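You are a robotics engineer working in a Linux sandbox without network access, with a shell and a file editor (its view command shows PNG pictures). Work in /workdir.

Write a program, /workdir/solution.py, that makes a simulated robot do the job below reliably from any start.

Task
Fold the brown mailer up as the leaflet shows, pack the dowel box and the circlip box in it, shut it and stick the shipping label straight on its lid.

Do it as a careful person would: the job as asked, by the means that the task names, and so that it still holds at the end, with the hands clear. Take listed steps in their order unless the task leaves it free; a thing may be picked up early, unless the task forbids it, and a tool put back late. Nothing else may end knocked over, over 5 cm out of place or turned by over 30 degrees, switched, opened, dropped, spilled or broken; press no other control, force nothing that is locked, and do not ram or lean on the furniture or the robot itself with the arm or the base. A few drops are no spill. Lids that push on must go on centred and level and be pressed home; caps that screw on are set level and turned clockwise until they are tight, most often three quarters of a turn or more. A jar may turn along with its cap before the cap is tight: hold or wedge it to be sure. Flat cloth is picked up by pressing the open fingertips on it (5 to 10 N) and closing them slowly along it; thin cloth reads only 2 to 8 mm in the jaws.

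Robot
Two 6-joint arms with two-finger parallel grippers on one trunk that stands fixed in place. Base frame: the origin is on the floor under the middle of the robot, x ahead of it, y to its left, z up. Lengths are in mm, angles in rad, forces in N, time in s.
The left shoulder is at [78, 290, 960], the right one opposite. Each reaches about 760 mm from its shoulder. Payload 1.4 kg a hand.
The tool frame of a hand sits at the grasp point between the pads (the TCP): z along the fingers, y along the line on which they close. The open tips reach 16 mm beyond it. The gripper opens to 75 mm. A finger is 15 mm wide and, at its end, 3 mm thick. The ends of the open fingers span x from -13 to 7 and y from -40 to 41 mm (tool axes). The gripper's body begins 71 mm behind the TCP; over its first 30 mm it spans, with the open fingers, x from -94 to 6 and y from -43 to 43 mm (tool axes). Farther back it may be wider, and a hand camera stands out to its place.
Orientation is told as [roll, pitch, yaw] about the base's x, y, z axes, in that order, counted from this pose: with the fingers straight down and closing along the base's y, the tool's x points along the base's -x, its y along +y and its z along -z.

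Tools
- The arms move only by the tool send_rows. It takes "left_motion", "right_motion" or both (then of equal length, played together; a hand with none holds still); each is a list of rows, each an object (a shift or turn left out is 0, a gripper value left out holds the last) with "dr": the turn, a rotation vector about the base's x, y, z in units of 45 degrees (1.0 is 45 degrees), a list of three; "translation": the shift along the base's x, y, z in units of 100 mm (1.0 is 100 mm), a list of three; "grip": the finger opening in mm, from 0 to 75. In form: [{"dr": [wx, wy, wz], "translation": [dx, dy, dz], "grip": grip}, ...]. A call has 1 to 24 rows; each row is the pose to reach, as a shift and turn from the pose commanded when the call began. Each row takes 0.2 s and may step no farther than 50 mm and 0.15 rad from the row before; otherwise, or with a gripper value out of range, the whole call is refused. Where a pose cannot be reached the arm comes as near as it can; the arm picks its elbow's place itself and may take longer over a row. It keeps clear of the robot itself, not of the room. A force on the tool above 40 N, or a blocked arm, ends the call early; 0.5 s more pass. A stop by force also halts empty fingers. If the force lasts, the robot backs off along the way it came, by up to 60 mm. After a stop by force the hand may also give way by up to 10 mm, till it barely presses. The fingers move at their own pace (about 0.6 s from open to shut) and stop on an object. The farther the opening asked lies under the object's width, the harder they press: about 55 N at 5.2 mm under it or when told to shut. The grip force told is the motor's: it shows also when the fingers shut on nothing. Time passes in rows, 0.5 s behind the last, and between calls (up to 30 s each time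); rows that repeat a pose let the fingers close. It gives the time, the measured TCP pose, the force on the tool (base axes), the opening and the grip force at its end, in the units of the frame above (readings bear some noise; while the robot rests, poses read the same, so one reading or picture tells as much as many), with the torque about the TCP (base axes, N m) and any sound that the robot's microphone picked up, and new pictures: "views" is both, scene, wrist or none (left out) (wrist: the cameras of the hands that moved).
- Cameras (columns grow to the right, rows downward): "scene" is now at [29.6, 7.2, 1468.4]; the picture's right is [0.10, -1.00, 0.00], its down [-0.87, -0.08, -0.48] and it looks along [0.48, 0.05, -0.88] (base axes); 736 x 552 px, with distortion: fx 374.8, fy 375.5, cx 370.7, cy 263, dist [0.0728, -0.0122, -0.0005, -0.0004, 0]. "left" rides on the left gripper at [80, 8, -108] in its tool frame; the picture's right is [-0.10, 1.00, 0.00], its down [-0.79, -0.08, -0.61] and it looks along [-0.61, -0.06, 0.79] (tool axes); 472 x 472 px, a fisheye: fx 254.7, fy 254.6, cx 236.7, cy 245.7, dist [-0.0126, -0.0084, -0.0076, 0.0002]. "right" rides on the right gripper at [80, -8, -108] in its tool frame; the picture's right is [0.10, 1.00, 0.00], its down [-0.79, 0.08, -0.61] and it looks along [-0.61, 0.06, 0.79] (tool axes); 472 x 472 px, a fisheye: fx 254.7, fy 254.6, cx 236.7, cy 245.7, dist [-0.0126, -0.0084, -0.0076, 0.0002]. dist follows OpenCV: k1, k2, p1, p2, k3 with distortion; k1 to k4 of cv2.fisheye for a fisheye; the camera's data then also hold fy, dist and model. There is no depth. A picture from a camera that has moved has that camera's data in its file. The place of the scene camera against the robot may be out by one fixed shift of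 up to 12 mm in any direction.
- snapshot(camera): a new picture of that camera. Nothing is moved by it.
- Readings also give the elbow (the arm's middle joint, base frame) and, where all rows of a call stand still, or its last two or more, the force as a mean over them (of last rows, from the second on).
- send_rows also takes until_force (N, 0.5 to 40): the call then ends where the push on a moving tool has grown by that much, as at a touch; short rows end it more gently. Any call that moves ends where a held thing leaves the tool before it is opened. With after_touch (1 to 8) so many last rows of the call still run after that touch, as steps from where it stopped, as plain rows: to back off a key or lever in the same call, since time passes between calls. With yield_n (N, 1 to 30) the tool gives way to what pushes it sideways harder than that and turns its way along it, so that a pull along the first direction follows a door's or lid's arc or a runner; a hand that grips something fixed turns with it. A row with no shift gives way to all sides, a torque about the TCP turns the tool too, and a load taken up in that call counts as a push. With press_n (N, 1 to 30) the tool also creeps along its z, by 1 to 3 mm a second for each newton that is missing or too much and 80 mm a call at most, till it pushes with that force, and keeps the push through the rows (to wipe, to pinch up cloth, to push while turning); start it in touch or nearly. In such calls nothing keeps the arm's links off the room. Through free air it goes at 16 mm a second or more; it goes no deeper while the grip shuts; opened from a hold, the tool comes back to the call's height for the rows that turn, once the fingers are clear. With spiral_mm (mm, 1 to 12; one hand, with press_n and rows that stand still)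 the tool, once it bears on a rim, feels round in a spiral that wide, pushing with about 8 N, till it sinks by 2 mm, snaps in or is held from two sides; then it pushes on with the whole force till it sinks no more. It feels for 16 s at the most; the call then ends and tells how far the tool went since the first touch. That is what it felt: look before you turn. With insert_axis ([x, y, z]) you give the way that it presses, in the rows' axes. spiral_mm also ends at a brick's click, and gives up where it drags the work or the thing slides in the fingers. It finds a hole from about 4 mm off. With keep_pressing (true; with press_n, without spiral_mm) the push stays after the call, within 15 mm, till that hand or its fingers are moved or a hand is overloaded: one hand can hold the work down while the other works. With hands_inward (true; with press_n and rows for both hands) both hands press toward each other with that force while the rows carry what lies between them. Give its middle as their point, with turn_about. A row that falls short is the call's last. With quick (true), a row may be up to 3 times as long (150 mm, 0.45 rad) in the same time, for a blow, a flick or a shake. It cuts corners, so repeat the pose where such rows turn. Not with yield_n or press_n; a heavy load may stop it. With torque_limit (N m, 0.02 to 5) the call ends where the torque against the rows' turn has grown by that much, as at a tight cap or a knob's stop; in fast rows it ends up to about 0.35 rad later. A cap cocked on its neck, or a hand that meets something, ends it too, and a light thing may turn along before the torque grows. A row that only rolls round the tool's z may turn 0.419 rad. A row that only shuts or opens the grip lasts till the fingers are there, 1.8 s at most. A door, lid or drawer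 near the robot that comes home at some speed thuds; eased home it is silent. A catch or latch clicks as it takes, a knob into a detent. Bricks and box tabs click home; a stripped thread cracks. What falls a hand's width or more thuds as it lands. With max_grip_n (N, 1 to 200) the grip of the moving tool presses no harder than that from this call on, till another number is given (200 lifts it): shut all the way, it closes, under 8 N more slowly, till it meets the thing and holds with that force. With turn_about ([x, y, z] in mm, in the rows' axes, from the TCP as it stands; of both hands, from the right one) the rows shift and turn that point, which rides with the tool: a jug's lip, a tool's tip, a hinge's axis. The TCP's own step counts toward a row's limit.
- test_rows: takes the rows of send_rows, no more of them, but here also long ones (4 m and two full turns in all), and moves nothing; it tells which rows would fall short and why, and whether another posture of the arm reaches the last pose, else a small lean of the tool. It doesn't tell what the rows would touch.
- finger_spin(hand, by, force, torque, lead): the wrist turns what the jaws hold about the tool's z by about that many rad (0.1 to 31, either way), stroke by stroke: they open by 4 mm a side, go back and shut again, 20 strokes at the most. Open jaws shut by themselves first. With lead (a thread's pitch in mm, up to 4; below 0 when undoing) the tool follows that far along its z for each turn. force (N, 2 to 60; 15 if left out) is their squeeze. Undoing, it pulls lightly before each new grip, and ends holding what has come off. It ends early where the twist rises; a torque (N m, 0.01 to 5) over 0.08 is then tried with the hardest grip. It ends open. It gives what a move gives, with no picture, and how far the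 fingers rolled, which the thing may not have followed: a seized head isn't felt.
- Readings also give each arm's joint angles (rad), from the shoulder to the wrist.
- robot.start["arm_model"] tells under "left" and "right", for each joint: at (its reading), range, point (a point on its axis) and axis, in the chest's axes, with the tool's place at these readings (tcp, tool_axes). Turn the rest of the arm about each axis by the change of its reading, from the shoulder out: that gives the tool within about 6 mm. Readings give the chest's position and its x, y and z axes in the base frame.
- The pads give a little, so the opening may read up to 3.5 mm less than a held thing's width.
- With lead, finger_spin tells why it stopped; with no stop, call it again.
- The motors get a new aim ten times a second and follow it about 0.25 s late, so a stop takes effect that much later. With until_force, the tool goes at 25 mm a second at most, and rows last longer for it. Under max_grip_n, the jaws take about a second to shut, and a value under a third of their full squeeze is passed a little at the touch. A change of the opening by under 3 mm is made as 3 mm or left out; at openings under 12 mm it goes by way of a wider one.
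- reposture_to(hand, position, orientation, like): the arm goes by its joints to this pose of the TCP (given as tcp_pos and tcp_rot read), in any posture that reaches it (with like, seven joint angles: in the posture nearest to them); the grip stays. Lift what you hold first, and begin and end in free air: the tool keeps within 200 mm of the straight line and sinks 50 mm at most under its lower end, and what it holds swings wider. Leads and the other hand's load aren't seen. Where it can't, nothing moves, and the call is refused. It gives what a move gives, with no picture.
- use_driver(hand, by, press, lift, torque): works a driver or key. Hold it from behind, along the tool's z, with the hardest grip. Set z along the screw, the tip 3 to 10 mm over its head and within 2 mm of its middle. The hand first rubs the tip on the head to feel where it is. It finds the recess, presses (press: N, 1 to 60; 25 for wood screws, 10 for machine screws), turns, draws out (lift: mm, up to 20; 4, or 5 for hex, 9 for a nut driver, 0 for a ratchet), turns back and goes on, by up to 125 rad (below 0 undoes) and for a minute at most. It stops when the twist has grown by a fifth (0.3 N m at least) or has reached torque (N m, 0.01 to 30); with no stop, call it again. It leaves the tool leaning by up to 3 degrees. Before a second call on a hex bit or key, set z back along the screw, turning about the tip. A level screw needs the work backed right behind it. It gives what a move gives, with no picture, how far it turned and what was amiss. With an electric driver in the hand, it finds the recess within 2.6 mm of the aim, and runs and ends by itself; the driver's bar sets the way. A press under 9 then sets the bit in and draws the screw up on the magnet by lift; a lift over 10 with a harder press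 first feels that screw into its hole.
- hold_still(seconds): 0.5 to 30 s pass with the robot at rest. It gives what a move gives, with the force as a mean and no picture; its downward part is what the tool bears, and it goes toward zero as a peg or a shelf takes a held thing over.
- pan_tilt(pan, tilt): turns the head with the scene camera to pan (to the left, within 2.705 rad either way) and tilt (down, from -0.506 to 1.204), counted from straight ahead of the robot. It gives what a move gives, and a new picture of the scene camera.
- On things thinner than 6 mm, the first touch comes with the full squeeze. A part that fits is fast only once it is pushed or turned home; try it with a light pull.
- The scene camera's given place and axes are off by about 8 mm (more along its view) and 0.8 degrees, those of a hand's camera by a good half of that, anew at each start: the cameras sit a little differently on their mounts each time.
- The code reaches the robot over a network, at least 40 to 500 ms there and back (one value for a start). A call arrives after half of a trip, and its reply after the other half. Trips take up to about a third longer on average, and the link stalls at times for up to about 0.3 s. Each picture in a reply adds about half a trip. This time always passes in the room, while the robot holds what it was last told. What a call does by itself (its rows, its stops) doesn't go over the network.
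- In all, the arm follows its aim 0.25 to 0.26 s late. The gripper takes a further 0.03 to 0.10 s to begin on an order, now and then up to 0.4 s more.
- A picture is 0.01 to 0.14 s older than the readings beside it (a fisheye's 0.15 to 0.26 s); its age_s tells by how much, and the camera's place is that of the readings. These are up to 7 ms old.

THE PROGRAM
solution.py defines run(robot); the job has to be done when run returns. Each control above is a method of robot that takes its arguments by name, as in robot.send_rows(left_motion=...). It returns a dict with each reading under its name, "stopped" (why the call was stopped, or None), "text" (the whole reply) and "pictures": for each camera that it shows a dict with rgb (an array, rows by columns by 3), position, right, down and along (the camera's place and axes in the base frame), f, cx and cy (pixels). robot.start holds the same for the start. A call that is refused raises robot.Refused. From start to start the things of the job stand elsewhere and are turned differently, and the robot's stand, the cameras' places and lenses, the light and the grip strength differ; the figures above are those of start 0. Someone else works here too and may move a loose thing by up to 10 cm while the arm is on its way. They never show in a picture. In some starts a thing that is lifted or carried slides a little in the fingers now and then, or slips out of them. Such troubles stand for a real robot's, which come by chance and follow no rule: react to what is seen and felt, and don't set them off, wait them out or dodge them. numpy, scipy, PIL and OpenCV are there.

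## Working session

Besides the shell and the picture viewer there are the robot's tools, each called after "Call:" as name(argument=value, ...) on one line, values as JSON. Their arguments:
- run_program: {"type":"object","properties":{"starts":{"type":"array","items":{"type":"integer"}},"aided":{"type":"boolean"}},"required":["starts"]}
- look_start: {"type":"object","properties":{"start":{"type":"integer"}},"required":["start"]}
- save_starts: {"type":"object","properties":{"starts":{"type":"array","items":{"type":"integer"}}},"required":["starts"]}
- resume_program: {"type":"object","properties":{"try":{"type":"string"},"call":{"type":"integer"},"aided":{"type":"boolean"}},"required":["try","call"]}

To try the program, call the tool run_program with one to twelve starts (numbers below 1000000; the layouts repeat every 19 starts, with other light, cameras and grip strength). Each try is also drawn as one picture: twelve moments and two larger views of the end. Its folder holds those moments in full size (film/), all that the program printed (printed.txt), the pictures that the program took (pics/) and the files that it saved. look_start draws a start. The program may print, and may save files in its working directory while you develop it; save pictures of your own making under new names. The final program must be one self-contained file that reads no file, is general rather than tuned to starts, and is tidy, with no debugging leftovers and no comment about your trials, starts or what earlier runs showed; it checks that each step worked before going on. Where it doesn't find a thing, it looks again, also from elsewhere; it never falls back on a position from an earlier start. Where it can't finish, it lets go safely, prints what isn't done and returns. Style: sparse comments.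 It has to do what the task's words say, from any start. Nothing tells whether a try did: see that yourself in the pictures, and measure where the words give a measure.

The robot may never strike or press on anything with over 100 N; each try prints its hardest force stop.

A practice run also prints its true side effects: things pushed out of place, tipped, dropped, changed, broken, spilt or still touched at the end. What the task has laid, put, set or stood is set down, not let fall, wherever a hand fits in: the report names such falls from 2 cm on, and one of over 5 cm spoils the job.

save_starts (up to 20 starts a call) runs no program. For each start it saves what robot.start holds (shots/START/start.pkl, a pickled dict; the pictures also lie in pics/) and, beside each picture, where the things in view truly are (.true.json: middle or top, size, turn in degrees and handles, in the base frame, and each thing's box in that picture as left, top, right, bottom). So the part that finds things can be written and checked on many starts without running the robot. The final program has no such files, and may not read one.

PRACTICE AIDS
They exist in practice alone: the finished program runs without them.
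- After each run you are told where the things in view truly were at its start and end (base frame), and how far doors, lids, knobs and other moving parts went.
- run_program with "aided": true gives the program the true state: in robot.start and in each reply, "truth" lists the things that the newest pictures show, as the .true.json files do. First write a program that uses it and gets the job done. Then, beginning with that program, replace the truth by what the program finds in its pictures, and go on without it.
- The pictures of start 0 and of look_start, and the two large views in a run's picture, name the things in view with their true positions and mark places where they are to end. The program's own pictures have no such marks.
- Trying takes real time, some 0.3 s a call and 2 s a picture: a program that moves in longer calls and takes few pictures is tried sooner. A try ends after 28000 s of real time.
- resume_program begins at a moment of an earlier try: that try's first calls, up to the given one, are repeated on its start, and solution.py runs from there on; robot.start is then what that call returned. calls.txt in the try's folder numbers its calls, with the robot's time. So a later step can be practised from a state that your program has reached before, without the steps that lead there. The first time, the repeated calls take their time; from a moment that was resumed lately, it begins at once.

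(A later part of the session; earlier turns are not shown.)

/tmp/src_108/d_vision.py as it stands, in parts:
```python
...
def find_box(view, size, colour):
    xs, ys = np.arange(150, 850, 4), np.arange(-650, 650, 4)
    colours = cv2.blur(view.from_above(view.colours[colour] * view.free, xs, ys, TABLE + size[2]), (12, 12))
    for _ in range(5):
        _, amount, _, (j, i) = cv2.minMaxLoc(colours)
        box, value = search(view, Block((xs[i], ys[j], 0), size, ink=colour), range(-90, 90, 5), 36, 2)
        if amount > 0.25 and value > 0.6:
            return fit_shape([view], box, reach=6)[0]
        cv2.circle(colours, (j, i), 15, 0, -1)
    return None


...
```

```bash
cd /workdir && sed -n 140,150p runs/108_start76/log.txt | cut -c1-220; echo; sed -n 150,160p runs/108_start79/log.txt | cut -c1-220; grep -n "def seating" -B22 -A28 src/g_paths.py
```

```text
203   fit card [396. -25. -90.] share 0.78 err 4.9,0.6,0.1 bw=94(91) lid=-33(-27) [1]
204 second_side/latch_side/renew_hold R[ 52. -52.  42.] lag[ 5. -1. -1.] f[-0. -3. 14.] g2.5 M390,-26,-90 
206 second_side/latch_side/roll_side L[-42. -10.  66.] lag[-8. -1. -7.] f[-1. -1.  2.] g54.8 M390,-26,-89 liw=17 lwt=82
207 second_side/latch_side/roll_side L[-46.   2.  40.] lag[ 1. -3.  1.] f[-0. -1.  2.] g46.8 M390,-26,-89 liw=20 lwt=99
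208 second_side/latch_side/roll_side L[-66.  20.  26.] lag[-1. -1.  3.] f[-1. -2.  2.] g29.5 M391,-26,-90 liw=55
209 !! stopped in row 6 (left hand): the held thing left the tool; the commanded pose is now the measured one
211 second_side/latch_side/seat_side L[-87.  22.   7.] lag[-2.  3. 16.] f[ -5. -10.  26.] g9.8 M397,-30,-91 liw=110 lwt=70
212 !! stopped in row 2 (left hand): the force on the tool passed its limit at 40 N (the readings are from after the stop); the commanded pose is now the measured one
214 !! heard: click, click
216 second_side/latch_side/seat_side L[-87.  22.   7.] lag[-3. -3. -0.] f[ 1. -4. 20.] g11.0 M399,-28,-90 liw=89 lwt=91
217 second_side/latch_side/seat_side L[-85.   0.  95.] lag[-5. -6. -9.] f[ 1.  0. -1.] g26.2 M399,-28,-90 

223 second_side/raise_side L[-195.  -10.  128.] lag[-1. -1. -4.] f[1. 2. 0.] g61.9 M387,-37,-89 liw=6
224   fit card [389. -38. -90.] share 0.83 err 1.8,-1.0,-0.6 bw=94(91) lid=-32(-27) [1]
225 second_side/latch_side/renew_hold R[ 52. -52.  42.] lag[ 2. -2. -1.] f[ 0. -2. 15.] g2.4 M387,-37,-89 
227 second_side/latch_side/roll_side L[-42. -10.  66.] lag[-8. -3. -7.] f[-2. -1.  2.] g54.9 M387,-37,-89 liw=16 lwt=83
228 second_side/latch_side/roll_side L[-46.   2.  40.] lag[ 0. -5.  2.] f[-1. -1.  2.] g46.9 M387,-37,-89 liw=19 lwt=99
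229 second_side/latch_side/roll_side L[-66.  20.  26.] lag[-1. -2.  3.] f[-2. -2.  3.] g27.6 M388,-37,-89 liw=56
231 !! stopped in row 12 (left hand): the force on the tool passed its limit at 40 N (the readings are from after the stop); the commanded pose is now the measured one
233 second_side/latch_side/seat_side L[-87.  22.   7.] lag[1. 3. 3.] f[ 1.  1. 18.] g12.6 M393,-38,-89 liw=108 lwt=70
235 !! heard: click, click
235 second_side/latch_side/seat_side L[-87.  22.   7.] lag[-2. -1.  1.] f[-0. -1. 17.] g12.6 M391,-37,-88 liw=92 lwt=89
236 second_side/latch_side/seat_side L[-85.   0.  95.] lag[-5. -4. -7.] f[-1. -1. -0.] g26.6 M391,-37,-88 
167-
168-
169-def by_inner_wall(outer, inner, grip=None, force=0, depth=22, pace=12):
170-    point = SIDE_CREASE + (0, -10, 0) + 61.5 * aside(outer) + 6.5 * aside((outer + inner) / 2) + depth * aside(inner)
171-    return Way(point, banked(90 - inner), TIP, grip, force * aside(outer + 90), pace)
172-
173-
174-def rolling(x, z, bank, opening, force=(0, 0, 0), y=-10, pitch=-20, pace=14):
175-    return Way((x, y, z), banked(bank, pitch), pad(opening), opening, force, pace)
176-
177-
178-def astride(z, grip, pace=12):
179-    return Way((84, 22, z), banked(-4, -48), TIP, grip, pace=pace)
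180-
181-
182-def levering(z, push, down, grip=None, along=0):
183-    """Astride the doubled wall and banked inward, so that one fingertip pushes the inner wall's foot out."""
184-    gap, lever = 12 + push / 9, 62 - z
185-    return Way((80.5 + gap / 2, 22, z), banked(np.degrees((9.4 - gap) / lever), -48), TIP, grip, (0, along, -down), 5,
186-               (0, -push * lever, 0))
187-
188-
189:def seating(along=0):
190-    """Levers the foot out to the slots; then the hand's body bears on the wall's top."""
191-    return [levering(14, 6, 2), *[levering(14, 15, -1, along=along)] * 4, *[levering(13, 6, 1, along=along)] * 2,
192-            levering(7, 4, 6), *[levering(7, 4, 14)] * 3]
193-
194-
195-def rocking(along):
196-    """Frees a wall's top that has caught on the corner of the held wall or on an ear."""
197-    return [levering(7, 4, 14, along=along * part) for part in (-0.5, -1, -1, -1, -1, 0, 0.5, 0.5, 0.5, 0)]
198-
199-
200-PINCH_SIDE = by_inner_wall(8, 55, 0, depth=30, pace=6)
201-RAISE_SIDE = [by_inner_wall(a, b, force=3.5) for a, b in ((25, 58), (37, 64), (50, 72), (65, 80), (80, 88), (92, 96))]
202-LEAVE_SIDE = [by_inner_wall(75, 85), by_inner_wall(58, 72), by_inner_wall(58, 72, 10), by_inner_wall(58, 72, 30),
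203-              by_inner_wall(58, 72, 30, depth=80, pace=20)]
204-BEHIND_SIDE = [rolling(195, 128, 25, 62, pace=25), rolling(195, 72, 25, 62, pace=25)]
205-ROLL_OVER = [rolling(x, z, bank, opening, force * aside(angle), pace=pace)
206-             for x, z, bank, opening, angle, force, pace in (
207-                 (155, 85, 35, 70, 160, 0.5, 14), (125, 93, 43, 75, 175, 1, 14), (95, 95, 46, 75, 195, 1.5, 14),
208-                 (69, 92, 43, 75, 220, 2.5, 12), (52, 83, 32, 68, 245, 3, 8), (42, 66, 13, 55, 265, 3, 8))]
209-ROLL_DOWN = [rolling(x, z, bank, opening, y=y, pitch=pitch, pace=7) for x, z, bank, opening, y, pitch in (
210-    (40, 52, 6, 51, -5, -24), (46, 40, 0, 47, 2, -30), (56, 33, -5, 39, 10, -38), (66, 26, -5, 29, 20, -46))]
211-ROLL_AGAIN = [Way((x, -10, z), banked(bank), pad(opening, -1), opening, -force * OUT, 10)
212-              for x, z, bank, opening, force in ((150, 44, 45, 75, 0), (125, 46, 48, 75, 1), (105, 48, 48, 75, 2.5),
213-                                                 (91, 50, 45, 75, 4), (91, 50, 30, 66, 4), (91, 50, 13, 55, 4))]
214-SWING_SIDE = [astride(28, 20, 6), levering(29, 6, 0, 12.5), *[levering(29, 18, -1)] * 3]
215-SQUEEZE_SIDE = [astride(16, 20), *[astride(16, 0)] * 4, *[levering(16, 10, 0)] * 2, levering(16, 10, 0, 12.5)]
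216-OFF_SIDE = [astride(14, None), astride(16, 26), astride(30, 26), Way((85, 0, 95), banked(0, -35), grip=26, pace=20)]
217-
```

```bash
cd /workdir && grep -n "def parking" -A26 src/h_plan.py; sed -n 1,60p src/g_paths.py; cat build.py
```

```text
204:    def parking(self, box, grasp, others, swept):
205-        """A near place for a box out of the way, from which it can be packed, and its cost."""
206-        tree, options = cKDTree(swept[:, :2]), []
207-        for x, y, yaw in product(range(200, 600, 20), range(-500, -80, 20), (90, 135, 180, 225)):
208-            spot = box.changed(by=vec(x, y, yaw) - box.place)
209-            rim = spot.outlines()[0][::4]
210-            clear = min(tree.query(rim[:, :2])[0].min() - 10, self.inside(rim).min() + 15,
211-                        *(block.distance(rim).min() for block in (self.leaflet, *others)))
212-            if not self.is_far(spot):
213-                options.append((max(35 - clear, 0) + np.linalg.norm((spot.place - box.place)[:2]) / 60, spot))
214-        options.sort(key=lambda option: option[0])
215-        return min(((cost + self.grasp_cost(spot, grasp, others) + self.best_grasp(spot, others)[0], spot)
216-                    for cost, spot in options[:120]), key=lambda option: option[0])
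217-
218-    def route(self, place, goal):
219-        """Places for the blank on its way to the goal, a stroke apart, where it touches nothing."""
220-        places = []
221-        for _ in range(12):
222-            far = np.linalg.norm(apply(planar(goal), BLANK_ENDS) - apply(planar(place), BLANK_ENDS), axis=1).max()
223-            if far <= 65:
224-                break
225-            place = between(place, goal, 1 / np.ceil(far / 65))
226-            place = self.refined(place, Stage([], usual=place))
227-            places.append(place)
228-        return places + [goal]
229-
230-    def drag_stroke(self, place, end):
# ---------------------------------------------------------------- paths in the mailer's frame

FRONT_CREASE, BACK_CREASE, SIDE_CREASE = vec(0, -54, 1.5), vec(0, 54, 1.5), vec(88, 0, 1.5)
LID_CREASE, TUCK_CREASE = vec(0, 54, 62.5), vec(15, 54, 167)
OUT = vec(1, 0, 0)
HEIGHT = 63.0


def forth(angle):
    return vec(0, -cosd(angle), sind(angle))


def back(angle):
    return vec(0, cosd(angle), sind(angle))


def aside(angle):
    return vec(cosd(angle), 0, sind(angle))


def hand(yaw, pitch, roll=0):
    """At no turn the fingers point down and close along X, with the camera toward the front."""
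    return rz(90 + yaw) @ ry(pitch) @ rx(roll) @ DOWN


def banked(bank, pitch=-20):
    return ry(bank) @ hand(0, pitch)


def pad(opening, finger=1):
    return TIP + (0, finger * opening / 2, 0)


FACING = planar((0, 0, -90))
PARKED = Way((440, 230, 260), hand(0, 0), TCP, 75, pace=45)
LOOKS = [Way(point, hand(*turn), TCP, 75, pace=45) for point, turn in (
    ((117, 281, 114), (-7, -1, 5)), ((190, 313, 130), (54, -39, 33)), ((156, 413, 148), (92, -5, 12)),
    ((195, 375, 127), (123, -38, -33)), ((149, 345, 143), (87, -5, -35)))]
SCOUTING = Way((310, 470, 180), hand(25, -38), grip=0, pace=45)
REST = Way((195, -10, 140), hand(65, -28), pace=45)


class Hook:
    """Lifts the edge of a flat flap by the friction of one pad, then works that pad under it."""

    def __init__(self, crease, direction, reach, yaw, finger, opening, lift, push):
        self.edge = lambda angle: crease + direction(angle) * reach
        corner, out = vec(-13, finger * opening / 2, 13), direction(0)

        def turn(t, twist=0):
            return hand(yaw - finger * (7 - 5 * t - twist), 16 - 34 * t, -finger * (12 + 4 * t))

        start = Way(self.edge(0), turn(0), corner, opening, pace=20)
        self.above = start.but(7 * out + 12 * UP)
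        self.land = [start.but(7 * out - UP, pace=5), start.but(7 * out, force=-6.8 * UP, pace=7)]
        self.pick = [start.but(force=-out * push * part - UP * down)
                     for part, down in ((0.5, 8), (1, 8), (1, 6.8), (1, 3.2))]
        self.pick += [start.but(self.edge(lift * t) - self.edge(0),
                                force=direction(lift * t + 90) * t - direction(lift * t) * push)
                      for t in (0.1, 0.35, 0.65, 1)]
import glob
def text(): return ''.join(open(f).read() for f in sorted(glob.glob('/workdir/src/*.py'))).rstrip()+'\n'
def build(out='/workdir/dev/core.py'): open(out,'w').write(text())
if __name__=='__main__':
    import sys
    build()
    if len(sys.argv)>1: open('/workdir/solution.py','w').write(text() if sys.argv[1]=='final' else "import sys; sys.path.insert(0,'/workdir/dev')\nfrom wrap import run\n")
```

```bash
cd /workdir && sed -i 's/xs, ys = np.arange(150, 850, 4), np.arange(-650, 650, 4)/xs, ys = np.arange(150, 850, 4), np.arange(-650, 300, 4)/' src/d_vision.py && awk 'length>120' src/*.py; python build.py dev && time python dev/dry2.py 0 2>&1 | tail -15
```

```text
   226 pack/pack_box/pick_box/travel  leaf 8
   229 pack/pack_box/pick_box  leaf 10
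   277 shut_lid/travel/travel  card 1
   280 stick_label/take_label/park/travel  joint ('left', 3) -0
0 first -1 lab (0, 26, 44)  0:21 1:22 2:27 3:58 4:32 5:69 6:67 7:65 8:60 9:49 10:38 11:71 | calls 320 pics 66 t 578 cpu 51
real	0m54.661s
user	0m52.948s
sys	0m0.254s
```

Call:
run_program(starts=[76,78,81,84,86,89,80,83,85,90,92,93], aided=true)

```text
start 76: the program ran to its end; ended at 748 s after 358 calls; force stops 0; side effects: none; picture: runs/109_start76/film.png
truly, at the start (base frame, mm): brown mailer middle [323.0, 43.0, 741.0], turned -91.0 degrees; dowel box middle [564.0, -256.0, 748.0], turned -102.0 degrees; brown mailer inside top [327.0, 42.0, 743.0], turned -91.0 degrees; circlip box middle [464.0, -216.0, 749.0], turned -3.0 degrees; shipping label middle [511.0, 326.0, 815.0], turned -60.0 degrees; brown mailer left outer wall middle [325.0, 162.0, 741.0], turned to -0.0 degrees (shut 90.0, open 0.0); brown mailer left wall top middle [326.0, 195.0, 741.0], turned to 0.0 degrees (shut 90.0, open 0.0); brown mailer left back ear middle [408.0, 150.0, 741.0], turned to 0.0 degrees (shut 90.0, open 0.0); brown mailer left inner wall middle [326.0, 229.0, 741.0], turned to 0.0 degrees (shut 90.0, open 0.0); brown mailer left front ear middle [242.0, 153.0, 741.0], turned to -0.0 degrees (shut 90.0, open 0.0); brown mailer back wall middle [408.0, 41.0, 741.0], turned to -0.0 degrees (shut 90.0, open 0.0); brown mailer left lid wing middle [493.0, 139.0, 741.0], turned to 0.0 degrees (shut 90.0, open 0.0); brown mailer front wall middle [239.0, 44.0, 741.0], turned to 0.0 degrees (shut 90.0, open 0.0); brown mailer lid middle [491.0, 40.0, 741.0], turned to -0.0 degrees (shut 90.0, open 0.0); label feeder middle [549.0, 348.0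, 777.0], turned -60.0 degrees; brown mailer right back ear middle [404.0, -68.0, 741.0], turned to 0.0 degrees (shut 90.0, open 0.0)
truly, at the end (base frame, mm): brown mailer middle [357.0, -11.0, 741.0], turned -91.0 degrees; dowel box middle [357.0, -38.0, 751.0], turned 179.0 degrees; brown mailer inside top [361.0, -11.0, 743.0], turned -91.0 degrees; shipping label middle [359.0, -32.0, 802.0], turned -93.0 degrees; lead boot middle [249.0, 545.0, 749.0], turned -90.0 degrees; lead boot middle [249.0, 600.0, 749.0], turned -90.0 degrees; ignition lead middle [400.0, 539.0, 745.0]; lead boot middle [249.0, 655.0, 749.0], turned -90.0 degrees; ignition lead middle [400.0, 594.0, 745.0]; ignition lead middle [400.0, 649.0, 745.0]; label feeder middle [549.0, 348.0, 777.0], turned -60.0 degrees; brown mailer right wall top middle [355.0, -96.0, 803.0], turned to 81.4 degrees (shut 90.0, open 0.0); lead boot middle [551.0, 545.0, 749.0], turned -90.0 degrees; brown mailer right front ear middle [325.0, -96.0, 771.0], turned to 89.5 degrees (shut 90.0, open 0.0); brown mailer right outer wall middle [355.0, -100.0, 772.0], turned to 89.6 degrees (shut 90.0, open 0.0); brown mailer right inner wall middle [355.0, -93.0, 774.0], turned to 97.9 degrees (shut 90.0, open 0.0)
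truly, parts that move: brown mailer left outer wall turns from 90 (shut) to 0 (open) degrees: -0 at the start, -0 to 90.4 on the way, 89.6 at the end; brown mailer left wall top turns from 90 (shut) to 0 (open) degrees: 0 at the start, 0 to 98.5 on the way, 84.5 at the end; brown mailer left back ear turns from 90 (shut) to 0 (open) degrees: 0 at the start, -29.2 to 156.1 on the way, 89.5 at the end; brown mailer left inner wall turns from 90 (shut) to 0 (open) degrees: 0 at the start, 0 to 111.6 on the way, 94.8 at the end; brown mailer left front ear turns from 90 (shut) to 0 (open) degrees: -0 at the start, -74.9 to 157.1 on the way, 89.5 at the end; brown mailer back wall turns from 90 (shut) to 0 (open) degrees: -0 at the start, -0 to 148.9 on the way, 91.1 at the end; brown mailer left lid wing turns from 90 (shut) to 0 (open) degrees: 0 at the start, -1.5 to 172 on the way, 103.1 at the end; brown mailer front wall turns from 90 (shut) to 0 (open) degrees: 0 at the start, 0 to 160.1 on the way, 89.3 at the end
end

start 78: the program ran to its end; ended at 681 s after 271 calls; force stops 0; side effects: mb mailer lid is still touched; mb mailer left dust is still touched; picture: runs/109_start78/film.png
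truly, at the start (base frame, mm): brown mailer middle [426.0, -30.0, 741.0], turned -83.0 degrees; dowel box middle [580.0, -194.0, 748.0], turned 133.0 degrees; brown mailer inside top [430.0, -30.0, 743.0], turned -83.0 degrees; circlip box middle [374.0, -335.0, 749.0], turned -161.0 degrees; shipping label middle [502.0, 404.0, 815.0], turned -96.0 degrees; brown mailer left front ear middle [329.0, 67.0, 741.0], turned to -0.0 degrees (shut 90.0, open 0.0); brown mailer left wall top middle [406.0, 121.0, 741.0], turned to 0.0 degrees (shut 90.0, open 0.0); brown mailer left outer wall middle [410.0, 88.0, 741.0], turned to -0.0 degrees (shut 90.0, open 0.0); brown mailer left inner wall middle [401.0, 154.0, 741.0], turned to 0.0 degrees (shut 90.0, open 0.0); brown mailer front wall middle [342.0, -41.0, 741.0], turned to 0.0 degrees (shut 90.0, open 0.0); brown mailer right front ear middle [357.0, -149.0, 741.0], turned to -0.0 degrees (shut 90.0, open 0.0); brown mailer left back ear middle [494.0, 88.0, 741.0], turned to 0.0 degrees (shut 90.0, open 0.0); brown mailer right outer wall middle [441.0, -148.0, 741.0], turned to -0.0 degrees (shut 90.0, open 0.0); brown mailer right wall top middle [446.0, -182.0, 741.0], turned to 0.0 degrees (shut 90.0, open 0.0); brown mailer right inner wall middle [450.0, -215.0, 741.0], turned to 0.0 degrees (shut 90.0, open 0.0); brown mailer back wall middle [510.0, -19.0, 741.0], turned to -0.0 degrees (shut 90.0, open 0.0)
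truly, at the end (base frame, mm): brown mailer middle [402.0, -7.0, 741.0], turned -91.0 degrees; dowel box middle [403.0, -34.0, 751.0], turned 179.0 degrees; brown mailer inside top [406.0, -7.0, 743.0], turned -91.0 degrees; circlip box middle [404.0, 25.0, 752.0], turned 179.0 degrees; shipping label middle [502.0, 404.0, 815.0], turned -96.0 degrees; brown mailer left lid wing middle [453.0, 47.0, 855.0], turned to 172.0 degrees (shut 90.0, open 0.0); brown mailer tuck flap middle [437.0, -8.0, 926.0], turned to 44.7 degrees (shut 90.0, open 0.0); brown mailer lid middle [455.0, -8.0, 855.0], turned to -1.8 degrees (shut 90.0, open 0.0); brown mailer left wall top middle [404.0, 78.0, 802.0], turned to 91.9 degrees (shut 90.0, open 0.0); brown mailer left inner wall middle [404.0, 75.0, 772.0], turned to 87.4 degrees (shut 90.0, open 0.0); brown mailer left outer wall middle [404.0, 82.0, 772.0], turned to 89.6 degrees (shut 90.0, open 0.0); brown mailer back wall middle [455.0, -8.0, 772.0], turned to 91.2 degrees (shut 90.0, open 0.0); brown mailer right lid wing middle [431.0, -80.0, 856.0], turned to 101.8 degrees (shut 90.0, open 0.0); brown mailer front wall middle [348.0, -5.0, 772.0], turned to 90.5 degrees (shut 90.0, open 0.0); brown mailer right wall top middle [399.0, -92.0, 802.0], turned to 91.7 degrees (shut 90.0, open 0.0); brown mailer right inner wall middle [400.0, -88.0, 772.0], turned to 87.6 degrees (shut 90.0, open 0.0)
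truly, parts that move: brown mailer left front ear turns from 90 (shut) to 0 (open) degrees: -0 at the start, -75.4 to 155.3 on the way, 89.5 at the end; brown mailer left wall top turns from 90 (shut) to 0 (open) degrees: 0 at the start, 0 to 99.1 on the way, 91.9 at the end; brown mailer left outer wall turns from 90 (shut) to 0 (open) degrees: -0 at the start, -0 to 90.4 on the way, 89.6 at the end; brown mailer left inner wall turns from 90 (shut) to 0 (open) degrees: 0 at the start, -2.7 to 106.1 on the way, 87.4 at the end; brown mailer front wall turns from 90 (shut) to 0 (open) degrees: 0 at the start, 0 to 160.2 on the way, 90.5 at the end; brown mailer right front ear turns from 90 (shut) to 0 (open) degrees: -0 at the start, -75.4 to 156.5 on the way, 89.5 at the end; brown mailer left back ear turns from 90 (shut) to 0 (open) degrees: 0 at the start, -29.6 to 128.6 on the way, 89.5 at the end; brown mailer right outer wall turns from 90 (shut) to 0 (open) degrees: -0 at the start, -0 to 90.5 on the way, 89.6 at the end
FAILED 10 shutting the lid the tuck flap could not be folded call 268

start 81: the program ran to its end; ended at 999 s after 382 calls; force stops 0; side effects: mb mailer lid is still touched; mb mailer left dust is still touched; picture: runs/109_start81/film.png
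truly, at the start (base frame, mm): brown mailer middle [460.0, 105.0, 741.0], turned -105.0 degrees; dowel box middle [629.0, -118.0, 748.0], turned -35.0 degrees; brown mailer inside top [463.0, 104.0, 743.0], turned -105.0 degrees; circlip box middle [600.0, -224.0, 749.0], turned -100.0 degrees; shipping label middle [566.0, 466.0, 815.0], turned -122.0 degrees; brown mailer left front ear middle [408.0, 232.0, 741.0], turned to -0.0 degrees (shut 90.0, open 0.0); brown mailer right inner wall middle [410.0, -74.0, 741.0], turned to 0.0 degrees (shut 90.0, open 0.0); brown mailer front wall middle [378.0, 128.0, 741.0], turned to 0.0 degrees (shut 90.0, open 0.0); brown mailer right wall top middle [419.0, -42.0, 741.0], turned to 0.0 degrees (shut 90.0, open 0.0); brown mailer right front ear middle [351.0, 22.0, 741.0], turned to -0.0 degrees (shut 90.0, open 0.0); brown mailer right outer wall middle [428.0, -10.0, 741.0], turned to -0.0 degrees (shut 90.0, open 0.0); brown mailer left outer wall middle [491.0, 220.0, 741.0], turned to -0.0 degrees (shut 90.0, open 0.0); brown mailer left wall top middle [500.0, 253.0, 741.0], turned to 0.0 degrees (shut 90.0, open 0.0); brown mailer left inner wall middle [509.0, 285.0, 741.0], turned to 0.0 degrees (shut 90.0, open 0.0); brown mailer right back ear middle [511.0, -22.0, 741.0], turned to 0.0 degrees (shut 90.0, open 0.0); brown mailer left back ear middle [568.0, 188.0, 741.0], turned to 0.0 degrees (shut 90.0, open 0.0)
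truly, at the end (base frame, mm): brown mailer middle [424.0, -24.0, 741.0], turned -93.0 degrees; dowel box middle [428.0, -50.0, 751.0], turned -3.0 degrees; brown mailer inside top [428.0, -25.0, 743.0], turned -93.0 degrees; circlip box middle [432.0, 9.0, 752.0], turned 178.0 degrees; shipping label middle [566.0, 466.0, 815.0], turned -122.0 degrees; brown mailer left lid wing middle [478.0, 28.0, 855.0], turned to 172.0 degrees (shut 90.0, open 0.0); brown mailer tuck flap middle [461.0, -26.0, 927.0], turned to 41.9 degrees (shut 90.0, open 0.0); brown mailer lid middle [478.0, -27.0, 855.0], turned to -2.1 degrees (shut 90.0, open 0.0); brown mailer left wall top middle [429.0, 61.0, 803.0], turned to 88.4 degrees (shut 90.0, open 0.0); brown mailer left inner wall middle [429.0, 57.0, 773.0], turned to 91.0 degrees (shut 90.0, open 0.0); brown mailer left outer wall middle [429.0, 64.0, 772.0], turned to 89.6 degrees (shut 90.0, open 0.0); brown mailer back wall middle [478.0, -27.0, 772.0], turned to 91.3 degrees (shut 90.0, open 0.0); brown mailer right lid wing middle [452.0, -100.0, 856.0], turned to 97.9 degrees (shut 90.0, open 0.0); brown mailer front wall middle [371.0, -22.0, 772.0], turned to 90.5 degrees (shut 90.0, open 0.0); brown mailer right wall top middle [420.0, -109.0, 803.0], turned to 84.4 degrees (shut 90.0, open 0.0); brown mailer right back ear middle [450.0, -111.0, 770.0], turned to 89.5 degrees (shut 90.0, open 0.0)
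truly, parts that move: brown mailer left front ear turns from 90 (shut) to 0 (open) degrees: -0 at the start, -76.4 to 154.7 on the way, 89.5 at the end; brown mailer right inner wall turns from 90 (shut) to 0 (open) degrees: 0 at the start, 0 to 109.2 on the way, 94.8 at the end; brown mailer front wall turns from 90 (shut) to 0 (open) degrees: 0 at the start, 0 to 160.5 on the way, 90.5 at the end; brown mailer right wall top turns from 90 (shut) to 0 (open) degrees: 0 at the start, 0 to 99.1 on the way, 84.4 at the end; brown mailer right front ear turns from 90 (shut) to 0 (open) degrees: -0 at the start, -76.4 to 154 on the way, 89.5 at the end; brown mailer right outer wall turns from 90 (shut) to 0 (open) degrees: -0 at the start, -0 to 90.5 on the way, 89.6 at the end; brown mailer left outer wall turns from 90 (shut) to 0 (open) degrees: -0 at the start, -0 to 90.4 on the way, 89.6 at the end; brown mailer left wall top turns from 90 (shut) to 0 (open) degrees: 0 at the start, 0 to 99.2 on the way, 88.4 at the end
FAILED 10 shutting the lid the tuck flap could not be folded call 379

start 84: the program ran to its end; ended at 778 s after 358 calls; force stops 0; side effects: none; picture: runs/109_start84/film.png
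truly, at the start (base frame, mm): brown mailer middle [363.0, -17.0, 741.0], turned -109.0 degrees; dowel box middle [456.0, -320.0, 748.0], turned 109.0 degrees; brown mailer inside top [366.0, -19.0, 743.0], turned -109.0 degrees; circlip box middle [302.0, -329.0, 749.0], turned -26.0 degrees; shipping label middle [492.0, 254.0, 815.0], turned -79.0 degrees; brown mailer right inner wall middle [301.0, -193.0, 741.0], turned to 0.0 degrees (shut 90.0, open 0.0); brown mailer right wall top middle [312.0, -162.0, 741.0], turned to 0.0 degrees (shut 90.0, open 0.0); brown mailer front wall middle [283.0, 11.0, 741.0], turned to 0.0 degrees (shut 90.0, open 0.0); brown mailer left front ear middle [320.0, 113.0, 741.0], turned to -0.0 degrees (shut 90.0, open 0.0); brown mailer right outer wall middle [323.0, -130.0, 741.0], turned to -0.0 degrees (shut 90.0, open 0.0); brown mailer right back ear middle [405.0, -147.0, 741.0], turned to 0.0 degrees (shut 90.0, open 0.0); brown mailer left outer wall middle [402.0, 95.0, 741.0], turned to -0.0 degrees (shut 90.0, open 0.0); brown mailer right front ear middle [248.0, -92.0, 741.0], turned to -0.0 degrees (shut 90.0, open 0.0); brown mailer left wall top middle [413.0, 127.0, 741.0], turned to 0.0 degrees (shut 90.0, open 0.0); brown mailer right lid wing middle [488.0, -166.0, 741.0], turned to 0.0 degrees (shut 90.0, open 0.0); brown mailer left inner wall middle [424.0, 158.0, 741.0], turned to 0.0 degrees (shut 90.0, open 0.0)
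truly, at the end (base frame, mm): brown mailer middle [368.0, -14.0, 741.0], turned -90.0 degrees; brown mailer inside top [372.0, -14.0, 743.0], turned -90.0 degrees; circlip box middle [373.0, 22.0, 752.0], turned 0.0 degrees; shipping label middle [371.0, -30.0, 802.0], turned -90.0 degrees; lead boot middle [249.0, 445.0, 749.0], turned -90.0 degrees; lead boot middle [249.0, 500.0, 749.0], turned -90.0 degrees; lead boot middle [249.0, 555.0, 749.0], turned -90.0 degrees; ignition lead middle [400.0, 439.0, 745.0]; ignition lead middle [400.0, 494.0, 745.0]; ignition lead middle [400.0, 549.0, 745.0]; lead boot middle [551.0, 445.0, 749.0], turned -90.0 degrees; brown mailer right wall top middle [367.0, -99.0, 802.0], turned to 92.5 degrees (shut 90.0, open 0.0); lead boot middle [551.0, 500.0, 749.0], turned -90.0 degrees; brown mailer right front ear middle [337.0, -98.0, 771.0], turned to 89.5 degrees (shut 90.0, open 0.0); label feeder middle [534.0, 262.0, 777.0], turned -79.0 degrees; lead boot middle [551.0, 555.0, 749.0], turned -90.0 degrees
truly, parts that move: brown mailer right inner wall turns from 90 (shut) to 0 (open) degrees: 0 at the start, -1.4 to 104.4 on the way, 86.8 at the end; brown mailer right wall top turns from 90 (shut) to 0 (open) degrees: 0 at the start, 0 to 99.2 on the way, 92.5 at the end; brown mailer front wall turns from 90 (shut) to 0 (open) degrees: 0 at the start, 0 to 160.4 on the way, 89.3 at the end; brown mailer left front ear turns from 90 (shut) to 0 (open) degrees: -0 at the start, -75.9 to 154.9 on the way, 89.5 at the end; brown mailer right outer wall turns from 90 (shut) to 0 (open) degrees: -0 at the start, -0 to 90.5 on the way, 89.6 at the end; brown mailer right back ear turns from 90 (shut) to 0 (open) degrees: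 0 at the start, -29.3 to 135.3 on the way, 89.5 at the end; brown mailer left outer wall turns from 90 (shut) to 0 (open) degrees: -0 at the start, -0 to 90.5 on the way, 89.6 at the end; brown mailer right front ear turns from 90 (shut) to 0 (open) degrees: -0 at the start, -75.9 to 154.4 on the way, 89.5 at the end
end

start 86: the program ran to its end; ended at 849 s after 371 calls; force stops 0; side effects: none; picture: runs/109_start86/film.png
truly, at the start (base frame, mm): brown mailer middle [251.0, -86.0, 741.0], turned -64.0 degrees; dowel box middle [408.0, -221.0, 748.0], turned -75.0 degrees; brown mailer inside top [254.0, -84.0, 743.0], turned -64.0 degrees; circlip box middle [539.0, -240.0, 749.0], turned -155.0 degrees; shipping label middle [429.0, 332.0, 815.0], turned -82.0 degrees; brown mailer left back ear middle [279.0, 48.0, 741.0], turned to 0.0 degrees (shut 90.0, open 0.0); brown mailer left outer wall middle [200.0, 21.0, 741.0], turned to -0.0 degrees (shut 90.0, open 0.0); brown mailer left lid wing middle [359.0, 76.0, 741.0], turned to 0.0 degrees (shut 90.0, open 0.0); brown mailer left wall top middle [185.0, 52.0, 741.0], turned to 0.0 degrees (shut 90.0, open 0.0); brown mailer left inner wall middle [171.0, 82.0, 741.0], turned to 0.0 degrees (shut 90.0, open 0.0); brown mailer back wall middle [327.0, -50.0, 741.0], turned to -0.0 degrees (shut 90.0, open 0.0); brown mailer lid middle [402.0, -14.0, 741.0], turned to -0.0 degrees (shut 90.0, open 0.0); brown mailer left front ear middle [129.0, -24.0, 741.0], turned to -0.0 degrees (shut 90.0, open 0.0); brown mailer right outer wall middle [302.0, -194.0, 741.0], turned to -0.0 degrees (shut 90.0, open 0.0); brown mailer right wall top middle [317.0, -224.0, 741.0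], turned to 0.0 degrees (shut 90.0, open 0.0); brown mailer right back ear middle [373.0, -149.0, 741.0], turned to 0.0 degrees (shut 90.0, open 0.0)
truly, at the end (base frame, mm): brown mailer middle [386.0, -15.0, 741.0], turned -85.0 degrees; brown mailer inside top [390.0, -15.0, 743.0], turned -85.0 degrees; shipping label middle [390.0, -31.0, 802.0], turned -82.0 degrees; lead boot middle [199.0, 495.0, 749.0], turned -90.0 degrees; lead boot middle [199.0, 550.0, 749.0], turned -90.0 degrees; ignition lead middle [350.0, 489.0, 745.0]; ignition lead middle [350.0, 544.0, 745.0]; lead boot middle [199.0, 605.0, 749.0], turned -90.0 degrees; ignition lead middle [350.0, 599.0, 745.0]; label feeder middle [472.0, 338.0, 777.0], turned -82.0 degrees; lead boot middle [501.0, 495.0, 749.0], turned -90.0 degrees; lead boot middle [501.0, 550.0, 749.0], turned -90.0 degrees; lead boot middle [501.0, 605.0, 749.0], turned -90.0 degrees; brown mailer right wall top middle [393.0, -100.0, 803.0], turned to 85.9 degrees (shut 90.0, open 0.0); brown mailer right front ear middle [363.0, -102.0, 771.0], turned to 89.5 degrees (shut 90.0, open 0.0); brown mailer right outer wall middle [394.0, -103.0, 772.0], turned to 89.6 degrees (shut 90.0, open 0.0)
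truly, parts that move: brown mailer left back ear turns from 90 (shut) to 0 (open) degrees: 0 at the start, -28.4 to 156 on the way, 89.5 at the end; brown mailer left outer wall turns from 90 (shut) to 0 (open) degrees: -0 at the start, -0 to 90.5 on the way, 89.5 at the end; brown mailer left lid wing turns from 90 (shut) to 0 (open) degrees: 0 at the start, -1.5 to 172 on the way, 103.1 at the end; brown mailer left wall top turns from 90 (shut) to 0 (open) degrees: 0 at the start, 0 to 98.9 on the way, 87.1 at the end; brown mailer left inner wall turns from 90 (shut) to 0 (open) degrees: 0 at the start, 0 to 110.1 on the way, 92.2 at the end; brown mailer back wall turns from 90 (shut) to 0 (open) degrees: -0 at the start, -0 to 148.7 on the way, 91.1 at the end; brown mailer lid turns from 90 (shut) to 0 (open) degrees: -0 at the start, -55.3 to 91.5 on the way, 91.5 at the end; brown mailer left front ear turns from 90 (shut) to 0 (open) degrees: -0 at the start, -74 to 156 on the way, 89.5 at the end
end

start 89: the program ran to its end; ended at 808 s after 367 calls; force stops 0; side effects: none; picture: runs/109_start89/film.png
truly, at the start (base frame, mm): brown mailer middle [409.0, 54.0, 741.0], turned 119.0 degrees; dowel box middle [445.0, -316.0, 748.0], turned 100.0 degrees; brown mailer inside top [406.0, 52.0, 743.0], turned 119.0 degrees; circlip box middle [320.0, -271.0, 749.0], turned -19.0 degrees; shipping label middle [598.0, 270.0, 815.0], turned -63.0 degrees; brown mailer right back ear middle [284.0, 109.0, 741.0], turned to 0.0 degrees (shut 90.0, open 0.0); brown mailer right outer wall middle [352.0, 158.0, 741.0], turned to -0.0 degrees (shut 90.0, open 0.0); brown mailer right wall top middle [335.0, 188.0, 741.0],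 turned to 0.0 degrees (shut 90.0, open 0.0); brown mailer right inner wall middle [319.0, 217.0, 741.0], turned to 0.0 degrees (shut 90.0, open 0.0); brown mailer left lid wing middle [311.0, -114.0, 741.0], turned to 0.0 degrees (shut 90.0, open 0.0); brown mailer back wall middle [335.0, 13.0, 741.0], turned to -0.0 degrees (shut 90.0, open 0.0); brown mailer right lid wing middle [214.0, 59.0, 741.0], turned to 0.0 degrees (shut 90.0, open 0.0); brown mailer right front ear middle [429.0, 189.0, 741.0], turned to -0.0 degrees (shut 90.0, open 0.0); brown mailer left back ear middle [389.0, -81.0, 741.0], turned to 0.0 degrees (shut 90.0, open 0.0); brown mailer lid middle [263.0, -27.0, 741.0], turned to -0.0 degrees (shut 90.0, open 0.0); brown mailer front wall middle [483.0, 95.0, 741.0], turned to 0.0 degrees (shut 90.0, open 0.0)
truly, at the end (base frame, mm): brown mailer middle [378.0, 13.0, 741.0], turned -87.0 degrees; brown mailer inside top [382.0, 13.0, 743.0], turned -87.0 degrees; circlip box middle [382.0, 48.0, 752.0], turned 0.0 degrees; shipping label middle [384.0, -7.0, 802.0], turned -87.0 degrees; lead boot middle [299.0, 495.0, 749.0], turned -90.0 degrees; lead boot middle [299.0, 550.0, 749.0], turned -90.0 degrees; lead boot middle [299.0, 605.0, 749.0], turned -90.0 degrees; ignition lead middle [450.0, 489.0, 745.0]; ignition lead middle [450.0, 544.0, 745.0]; ignition lead middle [450.0, 599.0, 745.0]; brown mailer left wall top middle [373.0, 98.0, 803.0], turned to 83.0 degrees (shut 90.0, open 0.0); brown mailer left front ear middle [343.0, 96.0, 771.0], turned to 89.5 degrees (shut 90.0, open 0.0); brown mailer left outer wall middle [373.0, 101.0, 772.0], turned to 89.6 degrees (shut 90.0, open 0.0); brown mailer left inner wall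 middle [374.0, 94.0, 773.0], turned to 96.2 degrees (shut 90.0, open 0.0); brown mailer left lid wing middle [375.0, 85.0, 778.0], turned to 103.2 degrees (shut 90.0, open 0.0); brown mailer left back ear middle [403.0, 100.0, 770.0], turned to 89.5 degrees (shut 90.0, open 0.0)
truly, parts that move: brown mailer right back ear turns from 90 (shut) to 0 (open) degrees: 0 at the start, -27.9 to 140.6 on the way, 89.5 at the end; brown mailer right outer wall turns from 90 (shut) to 0 (open) degrees: -0 at the start, -0 to 90.4 on the way, 89.6 at the end; brown mailer right wall top turns from 90 (shut) to 0 (open) degrees: 0 at the start, 0 to 94.9 on the way, 81.7 at the end; brown mailer right inner wall turns from 90 (shut) to 0 (open) degrees: 0 at the start, -0.6 to 108.2 on the way, 97.5 at the end; brown mailer left lid wing turns from 90 (shut) to 0 (open) degrees: 0 at the start, -1.5 to 172 on the way, 103.2 at the end; brown mailer back wall turns from 90 (shut) to 0 (open) degrees: -0 at the start, -0 to 148.6 on the way, 91.1 at the end; brown mailer right lid wing turns from 90 (shut) to 0 (open) degrees: 0 at the start, -1.5 to 172 on the way, 103.1 at the end; brown mailer right front ear turns from 90 (shut) to 0 (open) degrees: -0 at the start, -73 to 156.9 on the way, 89.5 at the end
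end

start 80: the program ran to its end; ended at 864 s after 362 calls; force stops 1, the hardest at 40 N; side effects: none; picture: runs/109_start80/film.png
truly, at the start (base frame, mm): brown mailer middle [354.0, -57.0, 741.0], turned -100.0 degrees; dowel box middle [518.0, -352.0, 748.0], turned -79.0 degrees; brown mailer inside top [358.0, -57.0, 743.0], turned -100.0 degrees; circlip box middle [320.0, -363.0, 749.0], turned -121.0 degrees; shipping label middle [444.0, 198.0, 815.0], turned -74.0 degrees; lead boot middle [249.0, 445.0, 749.0], turned -90.0 degrees; lead boot middle [249.0, 500.0, 749.0], turned -90.0 degrees; ignition lead middle [400.0, 439.0, 745.0]; ignition lead middle [400.0, 494.0, 745.0]; lead boot middle [249.0, 555.0, 749.0], turned -90.0 degrees; ignition lead middle [400.0, 549.0, 745.0]; brown mailer right inner wall middle [321.0, -240.0, 741.0], turned to 0.0 degrees (shut 90.0, open 0.0); brown mailer right wall top middle [327.0, -207.0, 741.0], turned to 0.0 degrees (shut 90.0, open 0.0); brown mailer right outer wall middle [333.0, -174.0, 741.0], turned to -0.0 degrees (shut 90.0, open 0.0); brown mailer right back ear middle [417.0, -178.0, 741.0], turned to 0.0 degrees (shut 90.0, open 0.0); brown mailer right front ear middle [253.0, -149.0, 741.0], turned to -0.0 degrees (shut 90.0, open 0.0)
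truly, at the end (base frame, mm): brown mailer middle [373.0, -76.0, 741.0], turned -93.0 degrees; brown mailer inside top [377.0, -77.0, 743.0], turned -93.0 degrees; shipping label middle [376.0, -97.0, 802.0], turned -93.0 degrees; lead boot middle [249.0, 445.0, 749.0], turned -90.0 degrees; lead boot middle [249.0, 500.0, 749.0], turned -90.0 degrees; lead boot middle [249.0, 555.0, 749.0], turned -90.0 degrees; ignition lead middle [400.0, 439.0, 745.0]; ignition lead middle [400.0, 494.0, 745.0]; ignition lead middle [400.0, 549.0, 745.0]; brown mailer right wall top middle [368.0, -161.0, 803.0], turned to 86.6 degrees (shut 90.0, open 0.0); brown mailer right front ear middle [338.0, -160.0, 771.0], turned to 89.5 degrees (shut 90.0, open 0.0); brown mailer right outer wall middle [368.0, -165.0, 772.0], turned to 89.6 degrees (shut 90.0, open 0.0); brown mailer right inner wall middle [368.0, -158.0, 773.0], turned to 92.7 degrees (shut 90.0, open 0.0); brown mailer right back ear middle [398.0, -163.0, 770.0], turned to 89.5 degrees (shut 90.0, open 0.0); lead boot middle [551.0, 445.0, 749.0], turned -90.0 degrees; lead boot middle [551.0, 500.0, 749.0], turned -90.0 degrees
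truly, parts that move: brown mailer right inner wall turns from 90 (shut) to 0 (open) degrees: 0 at the start, 0 to 106.6 on the way, 92.7 at the end; brown mailer right wall top turns from 90 (shut) to 0 (open) degrees: 0 at the start, 0 to 98.7 on the way, 86.6 at the end; brown mailer right outer wall turns from 90 (shut) to 0 (open) degrees: -0 at the start, -0 to 90.5 on the way, 89.6 at the end; brown mailer right back ear turns from 90 (shut) to 0 (open) degrees: 0 at the start, -30.9 to 154.2 on the way, 89.5 at the end; brown mailer right front ear turns from 90 (shut) to 0 (open) degrees: -0 at the start, -72.4 to 155.9 on the way, 89.5 at the end; brown mailer left front ear turns from 90 (shut) to 0 (open) degrees: -0 at the start, -72.4 to 153.4 on the way, 89.5 at the end; brown mailer front wall turns from 90 (shut) to 0 (open) degrees: 0 at the start, 0 to 159.3 on the way, 89.3 at the end; brown mailer left wall top turns from 90 (shut) to 0 (open) degrees: 0 at the start, 0 to 87.4 on the way, 85.9 at the end
end

start 83: the program ran to its end; ended at 782 s after 318 calls; force stops 0; side effects: mb mailer lid is still touched; mb mailer left dust is still touched; picture: runs/109_start83/film.png
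truly, at the start (base frame, mm): brown mailer middle [445.0, -102.0, 741.0], turned -71.0 degrees; dowel box middle [648.0, -342.0, 748.0], turned 105.0 degrees; brown mailer inside top [448.0, -100.0, 743.0], turned -71.0 degrees; circlip box middle [553.0, -357.0, 749.0], turned -104.0 degrees; shipping label middle [648.0, 209.0, 815.0], turned -105.0 degrees; brown mailer left front ear middle [330.0, -27.0, 741.0], turned to -0.0 degrees (shut 90.0, open 0.0); brown mailer left inner wall middle [383.0, 74.0, 741.0], turned to 0.0 degrees (shut 90.0, open 0.0); brown mailer left wall top middle [394.0, 43.0, 741.0], turned to 0.0 degrees (shut 90.0, open 0.0); brown mailer left outer wall middle [405.0, 11.0, 741.0], turned to -0.0 degrees (shut 90.0, open 0.0); brown mailer front wall middle [365.0, -129.0, 741.0], turned to 0.0 degrees (shut 90.0, open 0.0); brown mailer left back ear middle [487.0, 28.0, 741.0], turned to 0.0 degrees (shut 90.0, open 0.0); brown mailer back wall middle [524.0, -74.0, 741.0], turned to -0.0 degrees (shut 90.0, open 0.0); brown mailer right front ear middle [402.0, -232.0, 741.0], turned to -0.0 degrees (shut 90.0, open 0.0); brown mailer left lid wing middle [570.0, 47.0, 741.0], turned to 0.0 degrees (shut 90.0, open 0.0); brown mailer right outer wall middle [484.0, -214.0, 741.0], turned to -0.0 degrees (shut 90.0, open 0.0); brown mailer lid middle [603.0, -46.0, 741.0], turned to -0.0 degrees (shut 90.0, open 0.0)
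truly, at the end (base frame, mm): brown mailer middle [421.0, -13.0, 741.0], turned -93.0 degrees; dowel box middle [417.0, -39.0, 751.0], turned 177.0 degrees; brown mailer inside top [425.0, -14.0, 743.0], turned -93.0 degrees; circlip box middle [420.0, 20.0, 752.0], turned 176.0 degrees; shipping label middle [648.0, 209.0, 815.0], turned -105.0 degrees; brown mailer left lid wing middle [473.0, 39.0, 855.0], turned to 172.0 degrees (shut 90.0, open 0.0); brown mailer tuck flap middle [453.0, -15.0, 924.0], turned to 51.4 degrees (shut 90.0, open 0.0); brown mailer lid middle [474.0, -16.0, 855.0], turned to -1.9 degrees (shut 90.0, open 0.0); brown mailer left wall top middle [424.0, 72.0, 803.0], turned to 89.2 degrees (shut 90.0, open 0.0); brown mailer left inner wall middle [424.0, 68.0, 773.0], turned to 90.1 degrees (shut 90.0, open 0.0); brown mailer left outer wall middle [425.0, 75.0, 772.0], turned to 89.6 degrees (shut 90.0, open 0.0); brown mailer right lid wing middle [449.0, -87.0, 856.0], turned to 102.0 degrees (shut 90.0, open 0.0); brown mailer back wall middle [474.0, -16.0, 772.0], turned to 91.3 degrees (shut 90.0, open 0.0); brown mailer front wall middle [367.0, -11.0, 772.0], turned to 90.5 degrees (shut 90.0, open 0.0); brown mailer right wall top middle [417.0, -98.0, 802.0], turned to 91.5 degrees (shut 90.0, open 0.0); brown mailer right inner wall middle [417.0, -95.0, 772.0], turned to 87.8 degrees (shut 90.0, open 0.0)
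truly, parts that move: brown mailer left front ear turns from 90 (shut) to 0 (open) degrees: -0 at the start, -74.3 to 156 on the way, 89.5 at the end; brown mailer left inner wall turns from 90 (shut) to 0 (open) degrees: 0 at the start, -4.2 to 110.6 on the way, 90.1 at the end; brown mailer left wall top turns from 90 (shut) to 0 (open) degrees: 0 at the start, 0 to 99.1 on the way, 89.2 at the end; brown mailer left outer wall turns from 90 (shut) to 0 (open) degrees: -0 at the start, -0 to 90.4 on the way, 89.6 at the end; brown mailer front wall turns from 90 (shut) to 0 (open) degrees: 0 at the start, 0 to 159.9 on the way, 90.5 at the end; brown mailer left back ear turns from 90 (shut) to 0 (open) degrees: 0 at the start, -27.6 to 126.4 on the way, 89.5 at the end; brown mailer back wall turns from 90 (shut) to 0 (open) degrees: -0 at the start, -0 to 148.1 on the way, 91.3 at the end; brown mailer right front ear turns from 90 (shut) to 0 (open) degrees: -0 at the start, -74.3 to 154.7 on the way, 89.5 at the end
FAILED 10 shutting the lid the tuck flap could not be folded call 315

start 85: the program ran to its end; ended at 786 s after 341 calls; force stops 0; side effects: none; picture: runs/109_start85/film.png
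truly, at the start (base frame, mm): brown mailer middle [385.0, -100.0, 741.0], turned -94.0 degrees; dowel box middle [484.0, -343.0, 748.0], turned 98.0 degrees; brown mailer inside top [389.0, -101.0, 743.0], turned -94.0 degrees; circlip box middle [658.0, -277.0, 749.0], turned 8.0 degrees; shipping label middle [639.0, 240.0, 815.0], turned -110.0 degrees; brown mailer right front ear middle [295.0, -203.0, 741.0], turned to -0.0 degrees (shut 90.0, open 0.0); brown mailer left front ear middle [310.0, 14.0, 741.0], turned to -0.0 degrees (shut 90.0, open 0.0); brown mailer right outer wall middle [377.0, -219.0, 741.0], turned to -0.0 degrees (shut 90.0, open 0.0); brown mailer right wall top middle [374.0, -253.0, 741.0], turned to 0.0 degrees (shut 90.0, open 0.0); brown mailer right inner wall middle [372.0, -286.0, 741.0], turned to 0.0 degrees (shut 90.0, open 0.0); brown mailer front wall middle [301.0, -95.0, 741.0], turned to -0.0 degrees (shut 90.0, open 0.0); brown mailer left outer wall middle [394.0, 18.0, 741.0], turned to -0.0 degrees (shut 90.0, open 0.0); brown mailer right back ear middle [460.0, -215.0, 741.0], turned to 0.0 degrees (shut 90.0, open 0.0); brown mailer left wall top middle [396.0, 52.0, 741.0], turned to 0.0 degrees (shut 90.0, open 0.0); brown mailer left inner wall middle [398.0, 85.0, 741.0], turned to 0.0 degrees (shut 90.0, open 0.0); brown mailer back wall middle [470.0, -107.0, 741.0], turned to -0.0 degrees (shut 90.0, open 0.0)
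truly, at the end (base frame, mm): brown mailer middle [361.0, -3.0, 741.0], turned -93.0 degrees; brown mailer inside top [365.0, -3.0, 743.0], turned -93.0 degrees; shipping label middle [361.0, -24.0, 802.0], turned -94.0 degrees; lead boot middle [349.0, 445.0, 749.0], turned -90.0 degrees; lead boot middle [349.0, 500.0, 749.0], turned -90.0 degrees; lead boot middle [349.0, 555.0, 749.0], turned -90.0 degrees; ignition lead middle [500.0, 439.0, 745.0]; ignition lead middle [500.0, 494.0, 745.0]; ignition lead middle [500.0, 549.0, 745.0]; brown mailer right wall top middle [356.0, -88.0, 803.0], turned to 89.6 degrees (shut 90.0, open 0.0); brown mailer right front ear middle [326.0, -86.0, 771.0], turned to 89.5 degrees (shut 90.0, open 0.0); brown mailer right outer wall middle [356.0, -91.0, 772.0], turned to 89.5 degrees (shut 90.0, open 0.0); brown mailer right inner wall middle [356.0, -84.0, 773.0], turned to 89.7 degrees (shut 90.0, open 0.0); brown mailer left wall top middle [366.0, 82.0, 803.0], turned to 86.3 degrees (shut 90.0, open 0.0); brown mailer right lid wing middle [358.0, -75.0, 778.0], turned to 100.9 degrees (shut 90.0, open 0.0); brown mailer left front ear middle [335.0, 84.0, 771.0], turned to 89.5 degrees (shut 90.0, open 0.0)
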